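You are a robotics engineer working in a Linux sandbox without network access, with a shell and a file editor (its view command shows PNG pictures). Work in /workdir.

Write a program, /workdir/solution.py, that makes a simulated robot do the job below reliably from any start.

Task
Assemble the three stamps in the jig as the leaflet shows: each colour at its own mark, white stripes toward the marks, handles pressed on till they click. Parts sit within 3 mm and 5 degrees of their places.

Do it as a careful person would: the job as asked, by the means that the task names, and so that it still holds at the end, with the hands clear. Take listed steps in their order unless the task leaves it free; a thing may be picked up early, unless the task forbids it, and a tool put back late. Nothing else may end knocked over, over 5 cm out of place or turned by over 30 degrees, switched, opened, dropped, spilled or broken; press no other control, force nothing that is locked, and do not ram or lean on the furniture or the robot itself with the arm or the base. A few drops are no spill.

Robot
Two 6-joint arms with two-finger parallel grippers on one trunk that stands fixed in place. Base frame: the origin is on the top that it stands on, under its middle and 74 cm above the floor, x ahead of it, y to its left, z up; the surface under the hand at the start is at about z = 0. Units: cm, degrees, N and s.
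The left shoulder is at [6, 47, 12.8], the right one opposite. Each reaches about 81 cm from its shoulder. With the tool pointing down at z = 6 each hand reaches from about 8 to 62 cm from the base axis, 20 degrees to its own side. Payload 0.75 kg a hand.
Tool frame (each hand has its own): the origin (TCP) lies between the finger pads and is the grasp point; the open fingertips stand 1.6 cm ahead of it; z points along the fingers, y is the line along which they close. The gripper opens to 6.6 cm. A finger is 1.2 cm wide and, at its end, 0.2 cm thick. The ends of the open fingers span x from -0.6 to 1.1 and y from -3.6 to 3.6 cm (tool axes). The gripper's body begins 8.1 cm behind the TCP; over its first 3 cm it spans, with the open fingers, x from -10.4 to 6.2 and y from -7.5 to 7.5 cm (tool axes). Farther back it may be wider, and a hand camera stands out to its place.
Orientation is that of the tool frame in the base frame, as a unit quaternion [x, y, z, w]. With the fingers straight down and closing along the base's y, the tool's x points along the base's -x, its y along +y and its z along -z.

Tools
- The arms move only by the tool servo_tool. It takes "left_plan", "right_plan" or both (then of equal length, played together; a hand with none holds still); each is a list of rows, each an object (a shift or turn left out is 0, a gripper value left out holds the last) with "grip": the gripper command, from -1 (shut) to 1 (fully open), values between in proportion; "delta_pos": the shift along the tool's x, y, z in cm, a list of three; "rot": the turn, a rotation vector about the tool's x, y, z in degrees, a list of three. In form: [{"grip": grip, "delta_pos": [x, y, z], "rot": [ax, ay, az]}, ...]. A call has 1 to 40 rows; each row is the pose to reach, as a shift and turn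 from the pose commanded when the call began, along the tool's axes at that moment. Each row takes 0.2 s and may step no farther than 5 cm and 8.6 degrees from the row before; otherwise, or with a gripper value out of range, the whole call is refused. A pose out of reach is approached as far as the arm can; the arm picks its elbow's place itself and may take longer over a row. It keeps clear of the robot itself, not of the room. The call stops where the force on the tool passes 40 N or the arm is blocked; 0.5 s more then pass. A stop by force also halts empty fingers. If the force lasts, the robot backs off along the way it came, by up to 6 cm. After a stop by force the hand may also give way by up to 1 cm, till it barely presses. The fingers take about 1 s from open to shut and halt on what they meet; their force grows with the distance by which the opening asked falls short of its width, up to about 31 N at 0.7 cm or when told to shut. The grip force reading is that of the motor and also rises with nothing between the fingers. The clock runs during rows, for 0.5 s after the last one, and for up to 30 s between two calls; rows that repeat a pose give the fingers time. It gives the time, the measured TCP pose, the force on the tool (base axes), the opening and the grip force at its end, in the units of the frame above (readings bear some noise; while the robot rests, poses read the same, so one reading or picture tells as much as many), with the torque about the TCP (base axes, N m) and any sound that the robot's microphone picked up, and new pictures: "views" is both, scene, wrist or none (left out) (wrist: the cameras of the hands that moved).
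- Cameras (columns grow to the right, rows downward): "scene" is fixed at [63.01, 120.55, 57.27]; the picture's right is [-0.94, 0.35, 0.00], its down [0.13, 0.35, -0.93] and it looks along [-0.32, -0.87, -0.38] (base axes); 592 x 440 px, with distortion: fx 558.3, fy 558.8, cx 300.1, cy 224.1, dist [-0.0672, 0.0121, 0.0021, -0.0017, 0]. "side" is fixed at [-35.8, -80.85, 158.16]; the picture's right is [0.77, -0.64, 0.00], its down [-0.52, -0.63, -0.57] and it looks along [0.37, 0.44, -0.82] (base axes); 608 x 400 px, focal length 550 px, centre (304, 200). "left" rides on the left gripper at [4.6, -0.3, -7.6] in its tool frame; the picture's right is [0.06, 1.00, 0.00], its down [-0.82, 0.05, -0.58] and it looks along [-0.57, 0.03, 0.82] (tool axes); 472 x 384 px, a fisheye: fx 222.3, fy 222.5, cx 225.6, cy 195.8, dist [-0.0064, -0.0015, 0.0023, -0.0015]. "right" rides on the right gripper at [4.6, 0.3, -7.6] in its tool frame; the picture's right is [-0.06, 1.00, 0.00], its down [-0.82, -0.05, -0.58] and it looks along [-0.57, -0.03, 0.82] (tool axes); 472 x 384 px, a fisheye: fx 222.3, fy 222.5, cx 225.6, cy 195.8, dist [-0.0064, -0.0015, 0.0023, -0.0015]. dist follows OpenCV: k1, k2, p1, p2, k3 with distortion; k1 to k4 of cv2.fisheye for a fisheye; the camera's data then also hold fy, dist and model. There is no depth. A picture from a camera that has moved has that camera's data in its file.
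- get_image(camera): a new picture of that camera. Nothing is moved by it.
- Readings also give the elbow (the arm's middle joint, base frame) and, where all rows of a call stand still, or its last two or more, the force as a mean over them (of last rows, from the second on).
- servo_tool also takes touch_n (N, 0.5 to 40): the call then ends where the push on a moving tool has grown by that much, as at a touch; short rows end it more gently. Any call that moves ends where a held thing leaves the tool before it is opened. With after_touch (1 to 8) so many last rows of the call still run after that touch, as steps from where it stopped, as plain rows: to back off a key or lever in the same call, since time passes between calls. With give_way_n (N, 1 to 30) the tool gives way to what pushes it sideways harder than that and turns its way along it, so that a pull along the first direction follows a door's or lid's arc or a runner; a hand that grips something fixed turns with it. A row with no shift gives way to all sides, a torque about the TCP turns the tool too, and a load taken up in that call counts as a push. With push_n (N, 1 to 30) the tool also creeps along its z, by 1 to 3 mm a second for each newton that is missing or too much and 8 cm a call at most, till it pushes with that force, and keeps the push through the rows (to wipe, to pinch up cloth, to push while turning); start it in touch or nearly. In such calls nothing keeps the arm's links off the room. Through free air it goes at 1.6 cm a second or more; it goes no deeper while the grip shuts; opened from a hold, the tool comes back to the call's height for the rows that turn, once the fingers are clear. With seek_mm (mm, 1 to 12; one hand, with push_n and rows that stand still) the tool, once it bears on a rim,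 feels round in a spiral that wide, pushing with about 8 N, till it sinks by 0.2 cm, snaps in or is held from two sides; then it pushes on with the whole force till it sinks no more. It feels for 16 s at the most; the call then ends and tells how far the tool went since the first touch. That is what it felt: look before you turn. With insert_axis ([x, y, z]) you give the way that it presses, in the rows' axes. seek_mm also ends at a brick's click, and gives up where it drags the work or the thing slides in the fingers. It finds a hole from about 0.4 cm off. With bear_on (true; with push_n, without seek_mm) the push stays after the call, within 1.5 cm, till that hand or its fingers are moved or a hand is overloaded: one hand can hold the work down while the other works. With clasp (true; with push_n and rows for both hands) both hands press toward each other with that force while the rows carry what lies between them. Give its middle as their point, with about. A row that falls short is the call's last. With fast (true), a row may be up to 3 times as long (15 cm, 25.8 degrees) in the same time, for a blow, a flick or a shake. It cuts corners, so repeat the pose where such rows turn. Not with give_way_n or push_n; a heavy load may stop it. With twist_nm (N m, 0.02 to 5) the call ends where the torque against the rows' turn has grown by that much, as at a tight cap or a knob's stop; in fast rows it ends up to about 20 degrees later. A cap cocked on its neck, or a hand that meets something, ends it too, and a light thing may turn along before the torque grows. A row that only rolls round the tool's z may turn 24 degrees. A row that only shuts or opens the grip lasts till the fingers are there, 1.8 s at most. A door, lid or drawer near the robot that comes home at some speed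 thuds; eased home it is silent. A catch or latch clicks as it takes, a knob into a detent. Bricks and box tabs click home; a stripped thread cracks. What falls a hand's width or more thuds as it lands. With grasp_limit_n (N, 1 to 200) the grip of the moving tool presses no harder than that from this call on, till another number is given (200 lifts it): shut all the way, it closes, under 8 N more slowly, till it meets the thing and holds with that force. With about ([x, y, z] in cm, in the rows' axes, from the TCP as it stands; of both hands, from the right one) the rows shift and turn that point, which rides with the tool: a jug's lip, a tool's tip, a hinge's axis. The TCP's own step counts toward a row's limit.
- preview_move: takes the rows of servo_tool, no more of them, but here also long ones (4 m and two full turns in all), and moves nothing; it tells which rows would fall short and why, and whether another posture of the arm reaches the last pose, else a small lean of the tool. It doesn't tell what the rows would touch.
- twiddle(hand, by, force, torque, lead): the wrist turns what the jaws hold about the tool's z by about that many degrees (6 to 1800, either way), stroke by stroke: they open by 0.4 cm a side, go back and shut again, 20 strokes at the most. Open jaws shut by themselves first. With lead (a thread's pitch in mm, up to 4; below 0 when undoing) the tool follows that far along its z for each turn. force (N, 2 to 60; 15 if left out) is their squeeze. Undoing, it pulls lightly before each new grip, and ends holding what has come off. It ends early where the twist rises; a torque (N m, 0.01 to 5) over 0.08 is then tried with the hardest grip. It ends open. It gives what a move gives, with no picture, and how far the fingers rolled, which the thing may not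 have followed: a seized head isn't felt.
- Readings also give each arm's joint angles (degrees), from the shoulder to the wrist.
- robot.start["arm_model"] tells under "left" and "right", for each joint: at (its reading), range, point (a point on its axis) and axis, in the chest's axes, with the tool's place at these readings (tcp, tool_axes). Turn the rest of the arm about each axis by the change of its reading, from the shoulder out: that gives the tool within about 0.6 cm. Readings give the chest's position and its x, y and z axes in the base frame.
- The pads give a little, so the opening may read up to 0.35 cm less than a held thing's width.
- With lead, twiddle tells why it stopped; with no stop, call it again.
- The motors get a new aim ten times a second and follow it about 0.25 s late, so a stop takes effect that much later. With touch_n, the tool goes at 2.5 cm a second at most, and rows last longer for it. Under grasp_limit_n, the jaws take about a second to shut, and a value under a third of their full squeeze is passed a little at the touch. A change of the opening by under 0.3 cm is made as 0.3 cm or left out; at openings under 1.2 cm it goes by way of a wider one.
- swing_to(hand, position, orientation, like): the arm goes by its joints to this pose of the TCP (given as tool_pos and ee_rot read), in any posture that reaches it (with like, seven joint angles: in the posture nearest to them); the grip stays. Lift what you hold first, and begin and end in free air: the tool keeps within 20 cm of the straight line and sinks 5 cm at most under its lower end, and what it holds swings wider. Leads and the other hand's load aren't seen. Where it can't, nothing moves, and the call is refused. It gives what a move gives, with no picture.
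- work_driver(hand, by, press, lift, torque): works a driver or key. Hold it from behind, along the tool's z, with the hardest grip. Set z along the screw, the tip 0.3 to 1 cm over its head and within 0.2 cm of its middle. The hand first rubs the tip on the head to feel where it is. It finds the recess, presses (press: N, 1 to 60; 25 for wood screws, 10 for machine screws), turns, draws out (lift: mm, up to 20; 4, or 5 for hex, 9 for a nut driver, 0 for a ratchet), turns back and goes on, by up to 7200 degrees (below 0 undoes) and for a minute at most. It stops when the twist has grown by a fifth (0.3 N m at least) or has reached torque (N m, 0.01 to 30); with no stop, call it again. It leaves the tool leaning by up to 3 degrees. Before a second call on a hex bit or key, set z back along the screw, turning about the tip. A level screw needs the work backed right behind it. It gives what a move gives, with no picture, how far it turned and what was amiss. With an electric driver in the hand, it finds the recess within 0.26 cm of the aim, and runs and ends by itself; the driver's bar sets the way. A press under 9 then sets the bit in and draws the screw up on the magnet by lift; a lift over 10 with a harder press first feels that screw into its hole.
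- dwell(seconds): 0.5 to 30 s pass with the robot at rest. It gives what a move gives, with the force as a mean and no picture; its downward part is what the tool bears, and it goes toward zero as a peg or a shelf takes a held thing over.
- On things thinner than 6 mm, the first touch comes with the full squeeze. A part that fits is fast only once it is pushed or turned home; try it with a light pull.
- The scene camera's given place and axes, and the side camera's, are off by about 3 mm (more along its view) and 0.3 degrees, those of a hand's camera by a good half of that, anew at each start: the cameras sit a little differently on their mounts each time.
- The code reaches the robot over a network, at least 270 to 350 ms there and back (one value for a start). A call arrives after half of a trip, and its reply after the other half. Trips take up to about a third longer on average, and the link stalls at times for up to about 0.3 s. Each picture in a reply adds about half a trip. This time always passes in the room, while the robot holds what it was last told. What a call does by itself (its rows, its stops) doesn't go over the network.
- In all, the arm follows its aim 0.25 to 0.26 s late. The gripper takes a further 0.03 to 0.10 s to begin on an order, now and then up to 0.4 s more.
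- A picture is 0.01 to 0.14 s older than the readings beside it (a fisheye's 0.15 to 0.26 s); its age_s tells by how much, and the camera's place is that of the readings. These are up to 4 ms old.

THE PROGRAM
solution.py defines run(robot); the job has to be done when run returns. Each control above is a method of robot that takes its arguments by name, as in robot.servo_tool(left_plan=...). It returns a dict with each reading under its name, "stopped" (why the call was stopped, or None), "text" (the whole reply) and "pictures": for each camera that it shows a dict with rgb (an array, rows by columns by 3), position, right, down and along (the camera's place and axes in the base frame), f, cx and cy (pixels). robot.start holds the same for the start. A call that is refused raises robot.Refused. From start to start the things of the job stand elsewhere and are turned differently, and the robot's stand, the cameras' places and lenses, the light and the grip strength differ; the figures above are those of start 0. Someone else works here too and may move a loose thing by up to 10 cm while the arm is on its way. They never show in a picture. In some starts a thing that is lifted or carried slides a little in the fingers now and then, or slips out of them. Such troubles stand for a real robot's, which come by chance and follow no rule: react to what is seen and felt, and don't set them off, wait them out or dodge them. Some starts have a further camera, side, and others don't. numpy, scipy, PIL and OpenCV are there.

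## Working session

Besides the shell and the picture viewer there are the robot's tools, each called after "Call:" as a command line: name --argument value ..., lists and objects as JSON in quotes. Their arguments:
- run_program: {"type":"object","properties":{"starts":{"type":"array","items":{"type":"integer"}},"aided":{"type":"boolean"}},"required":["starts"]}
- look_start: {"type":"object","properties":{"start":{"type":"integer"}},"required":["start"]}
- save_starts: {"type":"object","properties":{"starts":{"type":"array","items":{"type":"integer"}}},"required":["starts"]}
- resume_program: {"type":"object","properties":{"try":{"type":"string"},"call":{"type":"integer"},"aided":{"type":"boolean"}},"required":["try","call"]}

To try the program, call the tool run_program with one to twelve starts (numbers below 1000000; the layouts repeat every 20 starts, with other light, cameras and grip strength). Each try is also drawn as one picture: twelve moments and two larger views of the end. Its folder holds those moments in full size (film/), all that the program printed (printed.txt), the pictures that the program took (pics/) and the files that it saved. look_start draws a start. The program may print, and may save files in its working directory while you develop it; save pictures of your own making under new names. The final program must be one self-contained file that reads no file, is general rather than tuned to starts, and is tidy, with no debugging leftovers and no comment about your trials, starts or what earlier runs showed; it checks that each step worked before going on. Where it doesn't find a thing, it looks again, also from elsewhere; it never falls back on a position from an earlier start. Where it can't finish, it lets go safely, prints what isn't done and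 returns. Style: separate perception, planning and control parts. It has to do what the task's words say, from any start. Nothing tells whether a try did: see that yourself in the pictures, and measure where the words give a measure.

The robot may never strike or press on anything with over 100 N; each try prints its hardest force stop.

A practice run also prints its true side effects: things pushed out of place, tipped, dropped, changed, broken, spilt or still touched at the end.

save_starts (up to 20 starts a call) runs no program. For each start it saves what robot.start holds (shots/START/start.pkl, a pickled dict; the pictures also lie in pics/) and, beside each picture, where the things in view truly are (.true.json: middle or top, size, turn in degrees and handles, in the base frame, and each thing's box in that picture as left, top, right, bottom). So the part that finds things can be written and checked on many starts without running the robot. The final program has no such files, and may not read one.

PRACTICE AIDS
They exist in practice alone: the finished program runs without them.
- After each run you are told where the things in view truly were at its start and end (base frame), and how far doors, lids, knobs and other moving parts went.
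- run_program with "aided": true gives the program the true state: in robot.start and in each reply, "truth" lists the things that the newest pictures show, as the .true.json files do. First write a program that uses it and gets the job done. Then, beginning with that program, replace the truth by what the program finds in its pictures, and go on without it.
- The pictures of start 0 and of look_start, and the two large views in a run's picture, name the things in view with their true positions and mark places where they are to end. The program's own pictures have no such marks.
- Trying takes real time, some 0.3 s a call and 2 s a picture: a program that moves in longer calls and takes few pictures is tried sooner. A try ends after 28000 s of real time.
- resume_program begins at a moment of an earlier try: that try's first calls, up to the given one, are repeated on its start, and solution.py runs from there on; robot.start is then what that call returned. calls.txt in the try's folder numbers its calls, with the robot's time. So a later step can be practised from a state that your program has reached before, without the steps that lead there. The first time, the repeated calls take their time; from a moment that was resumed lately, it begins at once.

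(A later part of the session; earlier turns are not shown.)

```bash
cd /workdir && cat src/c_fit.py src/d_find.py
```

```text
# ---------------------------------------------------------------- perception


class View:
    """A picture from a hand's fisheye camera."""

    IMAGE_CIRCLE = 238.0

    def __init__(self, picture, correction, tool, gap):
        self.image = picture["rgb"].astype(np.float32)
        self.focal = np.array([picture["f"], picture.get("fy", picture["f"])])
        self.centre = np.array([picture["cx"], picture["cy"]])
        self.distortion = np.r_[1.0, picture["dist"]][::-1]
        axes = np.array([picture["right"], picture["down"], picture["along"]]).T
        self.pose = correction @ pose(picture["position"], Rotation.from_matrix(axes).as_matrix())
        self.tool = tool
        self.gap = gap
        self.fingers = (finger_shape(gap), inverse(self.pose) @ tool)

    def project(self, points):
        """Pixels of points in the camera's frame."""
        aside = np.maximum(np.hypot(points[..., 0], points[..., 1]), 1e-9)
        angle = np.arctan2(aside, points[..., 2])
        radius = angle * np.polyval(self.distortion, angle ** 2)
        return points[..., :2] * (radius / aside)[..., None] * self.focal + self.centre

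    def rays(self, pixels):
        offset = (pixels - self.centre) / self.focal
        angle = radius = np.maximum(np.linalg.norm(offset, axis=-1), 1e-9)
        for _ in range(4):
            angle = radius / np.polyval(self.distortion, np.minimum(angle, 1.4) ** 2)
        return np.concatenate([offset * (np.sin(angle) / radius)[..., None], np.cos(angle)[..., None]], -1)

    def contains(self, pixels, margin=0.0):
        size = np.array(self.image.shape[1::-1]) - 1
        return (np.all((pixels >= margin) & (pixels <= size - margin), axis=-1)
                & (np.linalg.norm(pixels - self.centre, axis=-1) < self.IMAGE_CIRCLE - margin))

    def shows(self, points):
        """Whether points of the base frame are in the picture, and not behind the fingers."""
        placed = apply(inverse(self.pose), points)
        hidden = cast(unit(placed).reshape(-1, 3), [self.fingers])[1].reshape(placed.shape[:-1]) == FINGER
        return self.contains(self.project(placed), 2) & ~hidden & (unit(placed)[..., 1] < 0.45)

    def slant(self, point):
        """Angle between the line of sight to a point and the vertical."""
        return np.degrees(np.arccos(unit(self.pose[:3, 3] - point)[2]))

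    def colours(self, pixels):
        table = pixels.astype(np.float32).reshape(len(pixels), -1, 2)
        return cv2.remap(self.image, table, None, cv2.INTER_LINEAR).reshape(*pixels.shape[:-1], 3)


def likeness(colours, material):
    """How much colours look like a material; a clear edge makes a step of about 0.5."""
    r, g, b = colours[..., 0], colours[..., 1], colours[..., 2]
    peak = np.maximum(np.maximum(r, g), b) + 20
    if material == RED:
        return np.clip(np.minimum(r - g, r - 2 * g + b) / peak, 0, 1)
    if material == GREEN:
        return np.clip(np.minimum(g - r, 4 * (g - b)) / peak, 0, 1)
    if material == BLUE:
        return np.clip(np.minimum(b - r, 2 * (b - g)) / peak, 0, 1)
    if material in (WHITE, SHADE):
        white = np.minimum(np.minimum(r, g), b)
        return white / 170 + 0.25 * (white / 255) ** 10
    brightness = np.log((r + g + b) / 3 + 25)
    return -0.7 * brightness if material in (DARK, HOLE) else brightness


def cast(rays, scene):
    """Distance, material, normal and owner of what each ray meets first.

    The scene is a list of shapes with their poses in the camera's frame."""
    distance = np.full(len(rays), np.inf)
    material = np.full(len(rays), NOTHING)
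    normal = np.zeros((len(rays), 3))
    owner = np.full(len(rays), -1)
    for index, (shape, T) in enumerate(scene):
        eye, local = inverse(T)[:3, 3], rays @ T[:3, :3]
        for normals, offsets, stuff, middle, radius in shape.solids:
            away = middle - eye
            near = np.nonzero(away @ away - (local @ away) ** 2 < radius ** 2)[0]
            if not len(near):
                continue
            slope = local[near] @ normals.T
            slope[np.abs(slope) < 1e-9] = 1e-9
            reach = (offsets - normals @ eye) / slope
            entries = np.where(slope < 0, reach, -np.inf)
            entry = entries.max(1)
            hit = (entry < np.where(slope > 0, reach, np.inf).min(1)) & (entry > 0) & (entry < distance[near])
            near = near[hit]
            distance[near], material[near], owner[near] = entry[hit], stuff, index
            normal[near] = normals[entries[hit].argmax(1)] @ T[:3, :3].T
    return distance, material, normal, owner


@dataclass
class Probes:
    """Points on the visible edges of a shape, and how each edge should look."""
    points: np.ndarray       # in the shape's frame
    pixels: np.ndarray
    across: np.ndarray       # unit vector in the picture, away from the telling material
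    telling: np.ndarray      # the material that marks the edge (GREY: the brighter side)
    weight: np.ndarray
    span: np.ndarray         # length of edge that the point stands for, in pixels
    source: np.ndarray


def probe_edges(view, shape, T, others, spacing):
    starts, ends = np.array(shape.edges).transpose(1, 0, 2)
    lengths = np.linalg.norm(view.project(apply(T, ends)) - view.project(apply(T, starts)), axis=1)
    counts = np.where(lengths < 2, 0, np.clip(np.round(lengths / spacing), 1, 40)).astype(int)
    edge = np.repeat(np.arange(len(counts)), counts)
    share = (np.arange(len(edge)) - np.repeat(np.cumsum(counts) - counts, counts) + 0.5) / counts[edge]
    points = starts[edge] + share[:, None] * (ends - starts)[edge]
    placed = apply(T, points)
    pixels = view.project(placed)
    along = unit(view.project(apply(T, points + 0.01 * unit(ends - starts)[edge])) - pixels)
    across = along[:, ::-1] * (1, -1)
    beside = pixels + np.array([-2.0, -0.1, 0.1, 2.0])[:, None, None] * across
    hits = cast(view.rays(beside).reshape(-1, 3), [(shape, T), view.fingers] + others)
    distance, material, normal, owner = (h.reshape(4, len(points), *h.shape[1:]) for h in hits)
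    depth = np.linalg.norm(placed, axis=1)
    touching = (np.abs(distance[1:3] - depth) < 0.12) & (owner[1:3] == 0)
    stuff = np.where(material == SHADE, WHITE, material)
    shown = (touching.any(0) & (distance[1:3] > depth - 0.12).all(0) & (material != FINGER).all(0)
             & (stuff[0] == stuff[1]) & (stuff[2] == stuff[3]) & view.contains(pixels, 5))
    fold = material[1] == material[2]
    upward = normal @ T[:3, 2]
    with np.errstate(invalid="ignore"):
        lighter = upward[1] - upward[2] + 0.4 * np.clip(np.nan_to_num(distance[2] - distance[1]), -1, 1)
    wide = (np.abs(upward[0] - upward[1]) < 0.3) & (np.abs(upward[2] - upward[3]) < 0.3)
    shown &= ~fold | ((np.abs(lighter) > 0.3) & wide)
    first = np.where(fold, lighter > 0, material[1] > material[2])
    telling = np.where(fold, GREY, np.maximum(material[1], material[2]))
    span = lengths[edge] / counts[edge]
    weight = np.where(telling <= SHADE, 0.3, np.where(stuff[1] == stuff[2], 0.5, 1.0)) * np.minimum(span / spacing, 1)
    across = across * np.where(first, 1, -1)[:, None]
    return Probes(*(a[shown] for a in (points, pixels, across, telling, weight, span, np.c_[edge, share])))


def find_edges(view, probes, reach):
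    """Offset of the real edge from each probe, in pixels, and how clear it is (0 to 1)."""
    offsets = np.arange(-reach - 3, reach + 3.01, 0.5)
    along = probes.across[:, ::-1] * (1, -1) * probes.span[:, None]
    pixels = (probes.pixels[:, None, None] + offsets[:, None, None] * probes.across[:, None, None]
              + np.linspace(-0.4, 0.4, 5)[:, None] * along[:, None, None])
    profiles = view.colours(pixels).mean(2)
    alike = np.zeros(profiles.shape[:2])
    for material in np.unique(probes.telling):
        rows = probes.telling == material
        alike[rows] = likeness(profiles[rows], material)
    drop = alike[:, 3:-9] - alike[:, 9:-3]
    shaded = probes.telling == SHADE
    drop[shaded] = np.linalg.norm(profiles[shaded, 3:-9] - profiles[shaded, 9:-3], axis=2) / 300
    middle = offsets[6:-6]
    drop *= view.contains(probes.pixels[:, None] + middle[:, None] * probes.across[:, None], 2)
    best = (np.minimum(drop, 0.3 + 0.2 * drop) * np.exp(-0.4 * (middle / reach) ** 2)).argmax(1)
    rows = np.arange(len(best))[:, None]
    clear = np.clip((drop[rows[:, 0], best] - 0.03) / 0.12, 0, 1)
    found = middle[best]
    for _ in range(3):
        index = np.clip(np.round((found - offsets[0]) * 2).astype(int), 5, len(offsets) - 6)
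        window = index[:, None] + np.arange(-5, 6)
        local = profiles[rows, window]
        change = local[:, 1:3].mean(1) - local[:, -3:-1].mean(1)
        slope = np.einsum("nkc,nc->nk", local[:, :-1] - local[:, 1:], change)
        slope = np.maximum(slope - 0.3 * slope[:, 2:-2].max(1, keepdims=True), 0) + 1e-9
        places = offsets[window[:, :-1]] + 0.25
        slope *= np.exp(-0.5 * ((places - found[:, None]) / 1.5) ** 2)
        found = (slope * places).sum(1) / slope.sum(1)
    return found, clear


@dataclass
class Fit:
    pose: np.ndarray         # in the camera's frame
    support: float = 0.0     # share of the expected edges that lie where the pose puts them
    amount: float = 0.0      # weighted number of such edge points
    spread: np.ndarray = field(default_factory=lambda: np.full(6, np.inf))


def fit_pose(view, shape, T, others=(), reaches=(8, 5, 3, 2), prior=None, spacing=7.0):
    """Moves a shape till its edges lie on those of the picture.

    prior is a pose with its standard deviations along the shape's own axes."""
    expected, sigma = prior or (T, (3, 3, 3, 15, 15, 30))
    stiffness = 1 / np.asarray(sigma, float) ** 2
    fit = Fit(T)
    for reach in reaches:
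        probes = probe_edges(view, shape, T, list(others), spacing)
        if len(probes.points) < 8:
            return Fit(T)
        found, clear = find_edges(view, probes, reach)
        targets = probes.pixels + found[:, None] * probes.across
        arms = np.radians(np.cross(np.eye(3)[:, None], probes.points))
        motions = np.concatenate([np.broadcast_to(np.eye(3)[:, None], arms.shape), arms])
        for scale in np.geomspace(reach, max(0.6, reach / 4), 4):
            pixels = view.project(apply(T, probes.points))
            misses = ((targets - pixels) * probes.across).sum(1)
            shifted = view.project(apply(T, probes.points + 1e-3 * motions))
            jacobian = ((shifted - pixels) * probes.across).sum(2).T / 1e-3
            weights = probes.weight * clear / (1 + (misses / scale) ** 2) ** 2 / max(0.8, reach / 3) ** 2
            normal = jacobian.T @ (weights[:, None] * jacobian) + np.diag(stiffness)
            move = np.linalg.solve(normal, jacobian.T @ (weights * misses) + stiffness * difference(T, expected))
            T = T @ step(move)
        agree = probes.weight * clear * np.exp(-0.5 * ((misses - jacobian @ move) / 0.9) ** 2)
        fit = Fit(T, agree.sum() / probes.weight.sum(), agree.sum(), np.sqrt(np.diag(np.linalg.inv(normal))))
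    return fit



@dataclass(eq=False)
class Part:
    kind: Kind
    colour: int              # WHITE and DARK for covers and housings
    pose: np.ndarray         # in the base frame
    support: float = 0.0

    @property
    def shape(self):
        return part_shape(self.kind, self.colour)

    @property
    def name(self):
        return f"{COLOURS[self.colour]} {self.kind.name}" if self.kind.striped else self.kind.name

    @property
    def middle(self):
        return apply(self.pose, (0, 0, self.kind.height / 2))


@dataclass
class Jig:
    colours: tuple
    pose: np.ndarray

    @property
    def shape(self):
        return jig_shape(self.colours)


def fit_thing(view, thing, start=None, others=(), reaches=(8, 5, 3, 2), sigma=(3, 3, 1, 8, 8, 30)):
    """fit_pose for a part or the jig, with all poses in the base frame."""
    to_camera = inverse(view.pose)
    T = to_camera @ (thing.pose if start is None else start)
    scene = [(other.shape, to_camera @ other.pose) for other in others]
    fit = fit_pose(view, thing.shape, T, scene, reaches, (T, sigma))
    fit.pose = view.pose @ fit.pose
    return fit


class PlanView:
    """A picture laid flat on a level plane, to search it for rectangles."""

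    SCALE = 4                # pixels per cm
    SLANT = 0.95             # tangent of the flattest line of sight

    def __init__(self, view, height):
        half = int(self.SCALE * self.SLANT * (view.pose[2, 3] - height))
        self.size = 2 * half + 1
        self.origin = view.pose[:2, 3] - half / self.SCALE
        grid = np.stack(np.meshgrid(*[np.arange(self.size)] * 2), -1)
        points = np.dstack([self.origin + grid / self.SCALE, np.full(grid.shape[:2], height)])
        pixels = view.project(apply(inverse(view.pose), points))
        self.image = view.colours(pixels)
        self.valid = view.shows(points) & (np.linalg.norm(grid - half, axis=2) < half)

    def map_of(self, material):
        alike = likeness(self.image, material).astype(np.float32)
        alike[~self.valid] = np.median(alike[self.valid])
        return alike

    def peaks(self, values, score, least, count):
        """x, y and yaw of the best places for a pattern; score rates it where it runs along the columns."""
        middle, size = ((self.size - 1) / 2,) * 2, (self.size, self.size)
        yaws, scores = range(0, 180, 10), []
        for yaw in yaws:
            turning = cv2.getRotationMatrix2D(middle, yaw, 1)
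            turned = cv2.warpAffine(values, turning, size, borderMode=cv2.BORDER_REPLICATE)
            scores.append(cv2.warpAffine(score(turned), turning, size, flags=cv2.INTER_LINEAR | cv2.WARP_INVERSE_MAP))
        best = ndimage.gaussian_filter(np.max(scores, axis=0), 0.5) * self.valid
        found = np.argwhere((best > least) & (best == ndimage.maximum_filter(best, 4 * self.SCALE + 1)))
        return [(*(self.origin + np.array([column, row]) / self.SCALE),
                 yaws[np.argmax([layer[row, column] for layer in scores])])
                for row, column in sorted(found, key=lambda place: -best[tuple(place)])[:count]]

    def rectangles(self, material, width, length, count):
        """Rectangles that look more like the material than what lies round them."""
        alike = self.map_of(material)
        if material in COLOURS:
            disc = cv2.getStructuringElement(cv2.MORPH_ELLIPSE, (3 * self.SCALE + 1,) * 2)
            alike = cv2.morphologyEx(np.minimum(alike, 0.3), cv2.MORPH_CLOSE, disc)
        across, along = (int(self.SCALE * side / 2) for side in (width, length))

        def contrast(values):
            beside, beyond = cv2.blur(values, (3, 2 * along + 1)), cv2.blur(values, (2 * across + 1, 3))
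            around = np.sort([np.roll(beside, side * (across + 3), 1) for side in (-1, 1)]
                             + [np.roll(beyond, side * (along + 3), 0) for side in (-1, 1)], axis=0)
            return cv2.blur(values, (2 * across + 1, 2 * along + 1)) - (around[2] + around[3]) / 2

        return self.peaks(alike, contrast, 0.04, count)

    def hole_pairs(self, count):
        dark = ndimage.gaussian_filter(self.map_of(HOLE), 0.5)
        spots = cv2.dilate(cv2.morphologyEx(dark, cv2.MORPH_TOPHAT, np.ones((7, 7))), np.ones((2, 2)))
        apart = round(POST_Y * self.SCALE)
        return self.peaks(spots, lambda values: np.minimum(np.roll(values, apart, 0), np.roll(values, -apart, 0))
                          - values, 0.12, count)


def find_jig(view):
    """The jig, known by three marks of different colours in a row; None if it does not show."""
    plan = PlanView(view, PLATE_TOP)
    marks = {colour: [np.array(found[:2]) for found in plan.rectangles(colour, MARK_WIDTH, MARK_LENGTH, 3)]
             for colour in COLOURS}
    best, most = None, 0
    for colours in itertools.permutations(COLOURS):
        for first, middle, last in itertools.product(*(marks[colour] for colour in colours)):
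            if abs(norm(last - first) - 2 * PITCH) < 2.5 and norm((first + last) / 2 - middle) < 1.2:
                yaw = np.degrees(np.arctan2(*(last - first)[::-1])) - 90
                jig = Jig(colours, flat(*(first + middle + last) / 3, 0, yaw) @ flat(-MARK_X, 0, 0))
                fit = fit_thing(view, jig, reaches=(12, 8, 5, 3, 2), sigma=(3, 3, 2, 4, 4, 10))
                if fit.support > 0.5 and fit.amount > most:
                    best, most = Jig(colours, fit.pose), fit.amount
    return best


def resemblance(view, part, others=()):
    """Share of a part's pixels that have the colour that they should have."""
    to_camera = inverse(view.pose)
    corners = view.project(apply(to_camera @ part.pose, np.reshape(part.shape.edges, (-1, 3))))
    pixels = np.stack(np.meshgrid(*np.linspace(corners.min(0), corners.max(0), 36).T), -1).reshape(-1, 2)
    scene = [(thing.shape, to_camera @ thing.pose) for thing in (part, *others)] + [view.fingers]
    _, material, _, owner = cast(view.rays(pixels), scene)
    own = (owner == 0) & view.contains(pixels, 2)
    if own.sum() < 100:
        return 0.0
    colours, material = view.colours(pixels[own]), material[own]
    if part.colour in COLOURS:
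        alike, painted = likeness(colours, part.colour), material == part.colour
        return np.mean((alike > np.clip(0.4 * np.percentile(alike, 75), 0.05, 0.15)) == painted)
    light = colours.mean(1)
    plain = np.ptp(colours, axis=1) < 0.3 * light + 15
    if part.colour == WHITE:
        return np.mean(plain & (light > 70))
    holes = light[material == HOLE]
    return np.mean(plain & (light < 180)) * (1.0 if len(holes) and np.median(holes) < 0.75 * np.median(light) else 0.5)


def identify(view, kinds, colour, x, y, yaw, others):
    """The part that best explains a rectangle of some colour in the plan view."""
    eye = view.pose[:3, 3]
    reach = np.clip(130 / (eye[2] - 2), 4, 10)
    trials = []
    for kind in kinds:
        for turned, rolled in itertools.product((0, 180) if kind.striped else (0,), (0, -14, 14)):
            start = flat(x, y, 0.3 + kind.height / 2, yaw + turned) @ step((0, 0, 0, 0, rolled, 0))
            part = Part(kind, colour, start @ flat(0, 0, -kind.height / 2))
            fit = fit_thing(view, part, None, others, (reach, 0.6 * reach, 0.35 * reach), (2, 2, 0.6, 6, 6, 20))
            part.pose = fit.pose
            part.support = fit.support * resemblance(view, part, others)
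            trials.append(part)
    part = max(trials, key=lambda trial: trial.support)
    fit = fit_thing(view, part, None, others, (3, 2))
    part.pose = fit.pose
    part.support = fit.support * resemblance(view, part, others) * (fit.amount > 10)
    return part


def find_parts(view, known=()):
    """The loose parts that lie under the camera, apart from the known things."""
    plan = PlanView(view, 1.8)
    searches = [((DIE, HANDLE), colour, plan.rectangles(colour, 3.3, 5.5, 3)) for colour in COLOURS]
    searches.append(((HOUSING,), DARK, plan.hole_pairs(5) + plan.rectangles(DARK, 3.4, 5.6, 4)))
    searches.append(((COVER,), WHITE, plan.rectangles(WHITE, 3.4, 5.6, 6)))
    parts = []
    for kinds, colour, places in searches:
        for x, y, yaw in places:
            if not any(covers(thing, (x, y)) for thing in [*known, *parts]):
                part = identify(view, kinds, colour, x, y, yaw, [*known, *parts])
                if part.support > 0.4:
                    parts.append(part)
    return parts


def covers(thing, place):
    """Whether a place lies within the outline of a part or of the jig."""
    size = (JIG_WIDTH, JIG_LENGTH) if isinstance(thing, Jig) else (thing.kind.width + 1, thing.kind.length + 1)
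    return bool(np.all(np.abs(apply(inverse(thing.pose), (*place, 1.5))[:2]) < np.array(size) / 2))


def levelled(part):
    """A part's pose, set level if it leans less than the fit can tell."""
    if tilt_of(part.pose) > 4.5:
        return part.pose
    return flat(*part.middle, yaw_of(part.pose)) @ flat(0, 0, -part.kind.height / 2)


def refit(view, part, others, starts, sigma):
    """Renews a part's pose from the best of some starts near it."""
    reach = np.clip(90 / norm(part.middle - view.pose[:3, 3]), 4, 8)
    centred = part.pose @ flat(0, 0, part.kind.height / 2)
    trials = []
    for start in starts:
        start = centred @ step(start) @ flat(0, 0, -part.kind.height / 2)
        fit = fit_thing(view, part, start, others, (reach, 0.6 * reach, 3, 2), sigma)
        trials.append((fit.support * resemblance(view, Part(part.kind, part.colour, fit.pose), others), fit.pose))
    part.support, part.pose = max(trials, key=lambda trial: trial[0])


def track(view, part, others):
    """Follows a resting part into a new view."""
    shifts = [(0, 0), (0.4, 0), (-0.4, 0), (0, 0.4), (0, -0.4)]
    refit(view, part, others, [(x, y, 0, 0, 0, 0) for x, y in shifts], (0.6, 0.6, 0.4, 3, 3, 5))


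def track_held(view, part):
    """Follows a part in the fingers, where it may have slid or tipped."""
    starts = [(0, 0, 0, 0, 0, 0), (0.3, 0, 0, 0, 0, 0), (-0.3, 0, 0, 0, 0, 0), (0, 0, -0.4, 0, 0, 0),
              (0, 0, 0, 0, 8, 0), (0, 0, 0, 0, -8, 0)]
    refit(view, part, (), starts, (0.5, 0.3, 0.5, 1.5, 6, 2))


def fit_jig(view, jig, start, stacked, others):
    """Fits the jig; stacked are the parts in it, with poses in its frame."""
    fit = Fit(start)
    for reaches in ((12, 8, 5), (3, 2)):
        hiding = [Part(part.kind, part.colour, fit.pose @ part.pose) for part in stacked]
        fit = fit_thing(view, jig, fit.pose, hiding + list(others), reaches, (2, 2, 1, 3, 3, 5))
    return fit


def refit_stack(view, jig, stack, others):
    """Renews the places of the parts in one pocket, which have some play there."""
    placed = [Part(part.kind, part.colour, jig.pose @ part.pose) for part in stack]
    for index in range(len(stack) - 1, 0 if len(stack) > 1 else -1, -1):
        hiding = [jig, *others, *placed[:index], *placed[index + 1:]]
        fit = fit_thing(view, placed[index], None, hiding, (4, 3, 2), (0.1, 0.1, 0.02, 0.2, 0.2, 1.5))
        change = difference(placed[index].pose, fit.pose)
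        note("stack", stack[index].name, change, fit.support)
        if fit.support > 0.35:
            stack[index].pose = stack[index].pose @ flat(*change[:2], 0, change[5])
```

```bash
cd /workdir && cat src/e_plan.py src/f_arm.py
```

```text
# ------------------------------------------------------------------ planning

OPENING = 6.6
FINGERTIPS = 1.7                 # ahead of the TCP
HAND_RADIUS = 13.0               # of the gripper's body round the tool's axis
ROOM_BEHIND_JIG = 22.0           # the hand's body keeps within this where it can: the leaflet stands beyond
LONGEST_REACH = 55.5             # from the shoulder, for exact work with the hand upright
BODY = np.array([(x, y, -8.1) for x in np.linspace(-10.4, 6.2, 7) for y in np.linspace(-7.5, 7.5, 6)])


@dataclass
class Grasp:
    arm: object
    part: Part
    quarter: int             # the hand's turn on the part; at 0 the fingers take its ends, the camera sees its stripe
    along: float             # offset of the fingers along the part
    direct: bool = False     # whether the part can go straight to its seat
    cost: float = 0.0

    @property
    def width(self):
        return self.part.kind.width if self.quarter % 2 else self.part.kind.length

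    @property
    def gap(self):
        return min(OPENING, self.width + 1.5)

    @property
    def on_part(self):
        """The tool's pose in the part's frame."""
        return flat(0, self.along, self.part.kind.tips + FINGERTIPS, 90 * self.quarter) @ pose(rotation=DOWN)

    @property
    def pose(self):
        return self.part.pose @ self.on_part

    @property
    def lookout(self):
        """The upright pose from which the camera sees the part and what lies round it."""
        yaw = yaw_of(self.part.pose) + 90 * self.quarter
        return flat(*self.part.middle[:2], 11.5, yaw) @ pose((1.5, 0, 0), DOWN)


def finger_points(gap):
    """Points on the open fingers, in the tool's frame."""
    points = []
    for z in np.linspace(FINGERTIPS, -2.7, 9):
        half, thickness = np.interp(z, (-2.7, FINGERTIPS), (1.7, 0.6)), np.interp(z, (-2.7, FINGERTIPS), (2.2, 0.25))
        points += [(x * half, side * (gap / 2 + out * thickness), z)
                   for x in (-1, 0, 1) for side in (-1, 1) for out in (0, 1)]
    return np.array(points)


def clearance(points, things):
    """Least distance of points from parts and from the jig; below 0 where they are inside."""
    least = np.inf
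    for thing in things:
        local = apply(inverse(thing.pose), points)
        if isinstance(thing, Jig):
            boxes = [(JIG_WIDTH, JIG_LENGTH, PLATE_TOP)]
        else:
            boxes = [(thing.kind.width, thing.kind.length, thing.kind.height), (0.7, 2 * POST_Y + 0.7, thing.kind.top)]
        for width, length, top in boxes:
            beyond = np.c_[np.abs(local[:, :2]) - (width / 2, length / 2), local[:, 2] - top]
            least = min(least, (np.linalg.norm(np.maximum(beyond, 0), axis=1) + np.minimum(beyond.max(1), 0)).min())
    return least


def serves(arm, arms, seat):
    """Whether an arm may work at a seat: it reaches it with ease, or no other is nearer."""
    return arm.chain.radius(seat) <= max(LONGEST_REACH, min(other.chain.radius(seat) for other in arms))


def plan_grasps(part, seat, arms, jig, obstacles):
    """The ways to take a part that the arms can reach, the best first."""
    near = [thing for thing in obstacles if thing is not part and norm(thing.pose[:2, 3] - part.pose[:2, 3]) < 22]
    grasps = []
    for arm, (quarter, along) in itertools.product(arms, ((0, 0), (2, 0), *itertools.product((1, 3), (0, -1.2, 1.2)))):
        grasp = Grasp(arm, part, quarter, along)
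        if (arm.chain.radius(grasp.lookout) > LONGEST_REACH + 1.5
                or any(arm.chain.solve(T, spare=7) is None for T in (raised(grasp.pose, 3), grasp.lookout))):
            continue
        grasp.direct = serves(arm, arms, seat) and (quarter == 0 or (quarter == 2 and not part.kind.striped))
        body = apply(grasp.pose, BODY)
        room = clearance(np.vstack([apply(grasp.pose, finger_points(grasp.gap)), body]), near)
        grasp.cost = (3 * (not grasp.direct) + 0.3 * (quarter % 2) + 0.5 * abs(along)
                      + 10 * max(0, 0.5 - room) + 0.5 * max(0, 1.5 - room)
                      + 3 * max(0, body[:, 0].max() - jig.pose[0, 3] - ROOM_BEHIND_JIG)
                      + 2 * max(0, 10 - np.linalg.norm(body[:, :2] - arm.chain.shoulder[:2], axis=1).min())
                      + 0.01 * arm.chain.radius(grasp.pose))
        grasps.append(grasp)
    return sorted(grasps, key=lambda grasp: grasp.cost)


def plan_stopover(arm, arms, in_hand, obstacles):
    """A free place that both arms reach, where a part can be put down to be taken anew; its pose there."""
    outline = np.array([(x, y, 0.5) for x in np.linspace(-2.5, 2.5, 4) for y in np.linspace(-4.5, 4.5, 6)])
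    options = []
    for x, y, yaw in itertools.product(range(15, 27, 2), range(-6, 7, 2), (0, -30, 30)):
        place = flat(x, y, 0, yaw)
        if max(other.chain.radius(place) for other in arms) < LONGEST_REACH - 2:
            room = min(clearance(apply(place, outline), obstacles), 4.5)
            options.append((0.1 * abs(y) + 0.03 * abs(x - 21) + 0.01 * abs(yaw) - room, len(options), place))
    for _, _, place in sorted(options):
        if arm.chain.solve(place @ inverse(in_hand), spare=10) is not None:
            return place
    return None


# ------------------------------------------------------------------- control

BASE, SHOULDER, ELBOW, FOREARM, WRIST, ROLL = range(6)


class Chain:
    """Kinematics of one arm."""

    JOINTS = [0, 1, 3, 4, 5, 6]          # of the seven that are read, these move

    def __init__(self, model, chest):
        self.axes = unit(np.array(model["axis"])[self.JOINTS]) @ chest[:3, :3].T
        self.points = apply(chest, np.array(model["point"])[self.JOINTS])
        self.rest = np.array(model["at"])[self.JOINTS]
        self.limits = np.array(model["range"])[self.JOINTS].T
        self.tool = chest @ pose(model["tcp"], Rotation.from_matrix(np.transpose(model["tool_axes"])).as_matrix())
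        self.shoulder = self.points[SHOULDER]
        self.roll_sense = -np.sign(self.axes[ROLL] @ self.tool[:3, 2])

    def forward(self, joints):
        """The tool's pose, and its shift and turn in the base's axes for a degree of each joint."""
        T, axes, points = np.eye(4), [], []
        for axis, point, angle in zip(self.axes, self.points, joints - self.rest):
            axes.append(T[:3, :3] @ axis)
            points.append(apply(T, point))
            rotation = turn(axis * angle)
            T = T @ pose(point - rotation @ point, rotation)
        T = T @ self.tool
        return T, np.vstack([np.radians(np.cross(axes, T[:3, 3] - points)).T, np.transpose(axes)])

    def solve(self, goal, seed=None, spare=0.0):
        """Joint angles for a pose of the tool; None where it is out of reach, with so many degrees to spare."""
        joints = np.array(self.guess(goal) if seed is None else seed, float)
        for _ in range(25):
            T, jacobian = self.forward(joints)
            error = np.r_[goal[:3, 3] - T[:3, 3], turn_vector(goal[:3, :3] @ T[:3, :3].T)]
            if np.abs(error).max() < 1e-3:
                joints[ROLL] = wrap(joints[ROLL])
                return joints if np.all(np.abs(joints - self.limits.mean(0)) < np.ptp(self.limits, axis=0) / 2 - spare) else None
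            change = np.linalg.solve(jacobian.T @ jacobian + 1e-6 * np.eye(6), jacobian.T @ error)
            joints += change * min(1, 25 / np.abs(change).max())
        return None

    def guess(self, goal):
        joints = self.rest.copy()
        swing = wrap(self.bearing(goal) - self.bearing(self.tool))
        joints[BASE] += swing * self.axes[BASE, 2]
        joints[ROLL] += wrap(yaw_of(goal[:3, :3] @ self.tool[:3, :3].T) - swing) * self.roll_sense
        return joints

    def bearing(self, T):
        return np.degrees(np.arctan2(*(T[:2, 3] - self.shoulder[:2])[::-1]))

    def radius(self, T):
        return norm(T[:2, 3] - self.shoulder[:2])


class Trouble(Exception):
    """A step did not go as planned."""


def line(start, end, stride):
    """Poses along the straight way between two poses, with a gentle start and end."""
    change = difference(start, end)
    count = int(np.ceil(1.25 * max(norm(change[:3]) / stride, norm(change[3:]) / 8, 0.1)))
    shares = np.arange(1, count + 1) / count
    return [start @ step(change * share) for share in shares - 0.2 * np.sin(2 * np.pi * shares) / (2 * np.pi)]


class Arm:
    """One arm. Its joints stick, so exact moves all end with the same stroke, whose lag is learnt."""

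    STROKE = np.array([0.8, 0, 0, 1.3, 0, 1.2])      # degrees, for the joints that a descent leaves still
    RISE = 2.5
    STIFFNESS = 900.0                                # of the big joints, in N cm a degree

    def __init__(self, robot, hand):
        self.robot, self.hand, self.reply = robot, hand, robot.start
        chest = pose(self.reply["chest position"], np.transpose(self.reply["chest axes"]))
        self.chain = Chain(self.reply["arm_model"][hand], chest)
        self.side = np.sign(self.chain.shoulder[1])
        self.home = pose((30, 30 * self.side, 21), DOWN)
        self.command = self.reading
        self.lead = np.zeros(6)      # how far the joints' aims lie beyond them after a stroke
        self.lean = np.zeros(3)      # how the hand truly leans against its readings, in the axes of the base joint
        self.load = None             # the width of what the fingers hold
        self.parked = False

    # -- readings

    def read(self, name):
        return self.reply[f"{self.hand}_{name}"]

    @property
    def reading(self):
        return pose(self.read("tool_pos"), Rotation.from_quat(self.read("ee_rot")).as_matrix())

    @property
    def pose(self):
        return self.leaned(self.reading, 1)

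    def leaned(self, T, sense):
        """Turns a read pose into a true one (sense 1), or the other way (-1)."""
        return pose(T[:3, 3], turn(sense * turn((0, 0, self.chain.bearing(T))) @ self.lean) @ T[:3, :3])

    def look(self):
        self.send([self.command], views="wrist")
        return View(self.reply["pictures"][self.hand], self.pose @ inverse(self.reading), self.pose,
                    self.read("finger_gap"))

    def level_by(self, view, level):
        """Learns the hand's lean from the pose of something level; corrects the view and that pose."""
        rotation = np.degrees(np.cross(level[:3, 2], (0, 0, 1)))
        self.lean += turn((0, 0, -self.chain.bearing(view.tool))) @ rotation
        correction = pose(view.tool[:3, 3], turn(rotation)) @ pose(-view.tool[:3, 3])
        view.pose, view.tool = correction @ view.pose, correction @ view.tool
        return correction @ level

    def check_load(self):
        if self.load and self.read("finger_gap") < self.load - 0.8:
            self.load = None
            raise Trouble("the part left the fingers")

    # -- moves

    def joints_for(self, T):
        joints = self.chain.solve(T)
        if joints is None:
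            raise Trouble(f"the {self.hand} arm can't reach {np.round(T[:3, 3], 1)}")
        return joints

    def send(self, poses, gap=None, views="none"):
        """Commands a run of poses, one for each row."""
        self.parked = False
        for first in range(0, len(poses), 20):
            rows = []
            for T in poses[first:first + 20]:
                change = difference(self.command, T).tolist()
                rows.append({"delta_pos": change[:3], "rot": change[3:]})
                if gap is not None:
                    rows[-1]["grip"] = float(np.clip(2 * gap / OPENING - 1, -1, 1))
            self.reply = self.robot.servo_tool(**{f"{self.hand}_plan": rows}, views=views)
            short = norm(self.reading[:3, 3] - T[:3, 3]) > 4.5 or "out of reach" in self.reply["text"]
            self.command = self.reading if self.reply["stopped"] or short else T
            self.check_load()
            if self.reply["stopped"] or short:
                raise Trouble(self.reply["stopped"] or "the arm fell short")

    def shift(self, vector, stride=2.0):
        """Moves straight on from the commanded pose, along the base's axes."""
        self.send(line(self.command, pose(vector) @ self.command, stride))

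    def travel(self, goal, height, limit=np.inf):
        """Goes up to a height, across, and down to a pose. It rolls the hand where that has room."""
        goal = self.leaned(goal, -1)
        start, end = (raised(T, max(0, height - T[2, 3])) for T in (self.command, goal))
        roll = (self.joints_for(end) - self.joints_for(start))[ROLL] * self.chain.roll_sense
        middle = (start[:3, 3] + end[:3, 3]) / 2
        if abs(roll) > 25:
            middle[0] = min(middle[0], limit - HAND_RADIUS)
        aside = middle[:2] - self.chain.shoulder[:2]
        middle[:2] += unit(aside) * max(0, 2 * HAND_RADIUS - norm(aside))
        swing = self.chain.bearing(pose(middle)) - self.chain.bearing(start)
        turning = [pose(middle, turn((0, 0, swing + angle)) @ start[:3, :3])
                   for angle in np.linspace(0, roll, int(abs(roll) / 8) + 2)]
        if abs(roll) <= 25:
            turning = turning[len(turning) // 2:][:1]
        stride = 3.0 if self.load else 4.0
        self.send(line(self.command, start, stride) + line(start, turning[0], stride) + turning[1:]
                  + line(turning[-1], end, stride) + line(end, goal, stride))

    def stroke(self, goal):
        """Comes down to a pose from a little above it."""
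        goal = self.leaned(goal, -1)
        aim = self.joints_for(goal) + self.lead
        back = self.joints_for(raised(goal, self.RISE)) + self.lead - self.STROKE
        above, end = self.chain.forward(back)[0], self.chain.forward(aim)[0]
        self.send(line(self.command, above, 2.5) + [above] + line(above, end, 0.8) + [end])
        self.lead = np.clip(wrap(aim - self.joints_for(self.reading)), -2.5, 2.5)

    def settle(self, goal, tolerance, strokes=3):
        for _ in range(strokes):
            self.stroke(goal)
            miss = difference(self.pose, goal)
            if norm(miss[:2]) < tolerance and abs(miss[2]) < 0.15 + tolerance and norm(miss[3:]) < 12 * tolerance:
                break

    def sinking(self):
        """The hand's motion for each cm that the shoulder alone lowers it, and the joints' change for that."""
        column = self.chain.forward(self.joints_for(self.reading))[1][:, SHOULDER]
        return column / -column[2], np.eye(6)[SHOULDER] / -column[2]

    def move_joints(self, change, rows):
        aim = self.joints_for(self.command)
        poses = [self.chain.forward(aim + change * share)[0] for share in np.arange(1, rows + 1) / rows]
        self.send(poses + poses[-1:])

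    def sink(self, depth):
        """Lowers the hand by the shoulder alone, so that no other joint can jerk it aside."""
        self.move_joints(self.sinking()[1] * depth, int(depth / 0.2) + 1)

    def bear_down(self, force):
        """Adds to the hand's push straight down; a negative force eases it."""
        levers = np.degrees(self.chain.forward(self.joints_for(self.reading))[1][2])
        levers[[BASE, FOREARM, WRIST, ROLL]] = 0
        self.move_joints(-force * levers / self.STIFFNESS, int(abs(force) / 5) + 1)

    def set_gap(self, gap):
        self.load = None
        self.send([self.command] * 4, gap)

    def grip(self, width):
        self.send([self.command] * 7, 0.0)
        if abs(self.read("finger_gap") - width + 0.1) > 0.5:
            raise Trouble(f"the fingers shut to {self.read('finger_gap')} cm on a part of {width} cm")
        self.load = width

    def swing_to(self, T):
        """Goes to a pose in free air by an absolute order, after which the commanded pose is known."""
        self.reply = self.robot.swing_to(hand=self.hand, position=T[:3, 3].tolist(),
                                         orientation=Rotation.from_matrix(T[:3, :3]).as_quat().tolist(),
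                                         like=np.insert(self.joints_for(T), 2, 0).tolist())
        self.command = self.reading if self.reply["stopped"] else T
```

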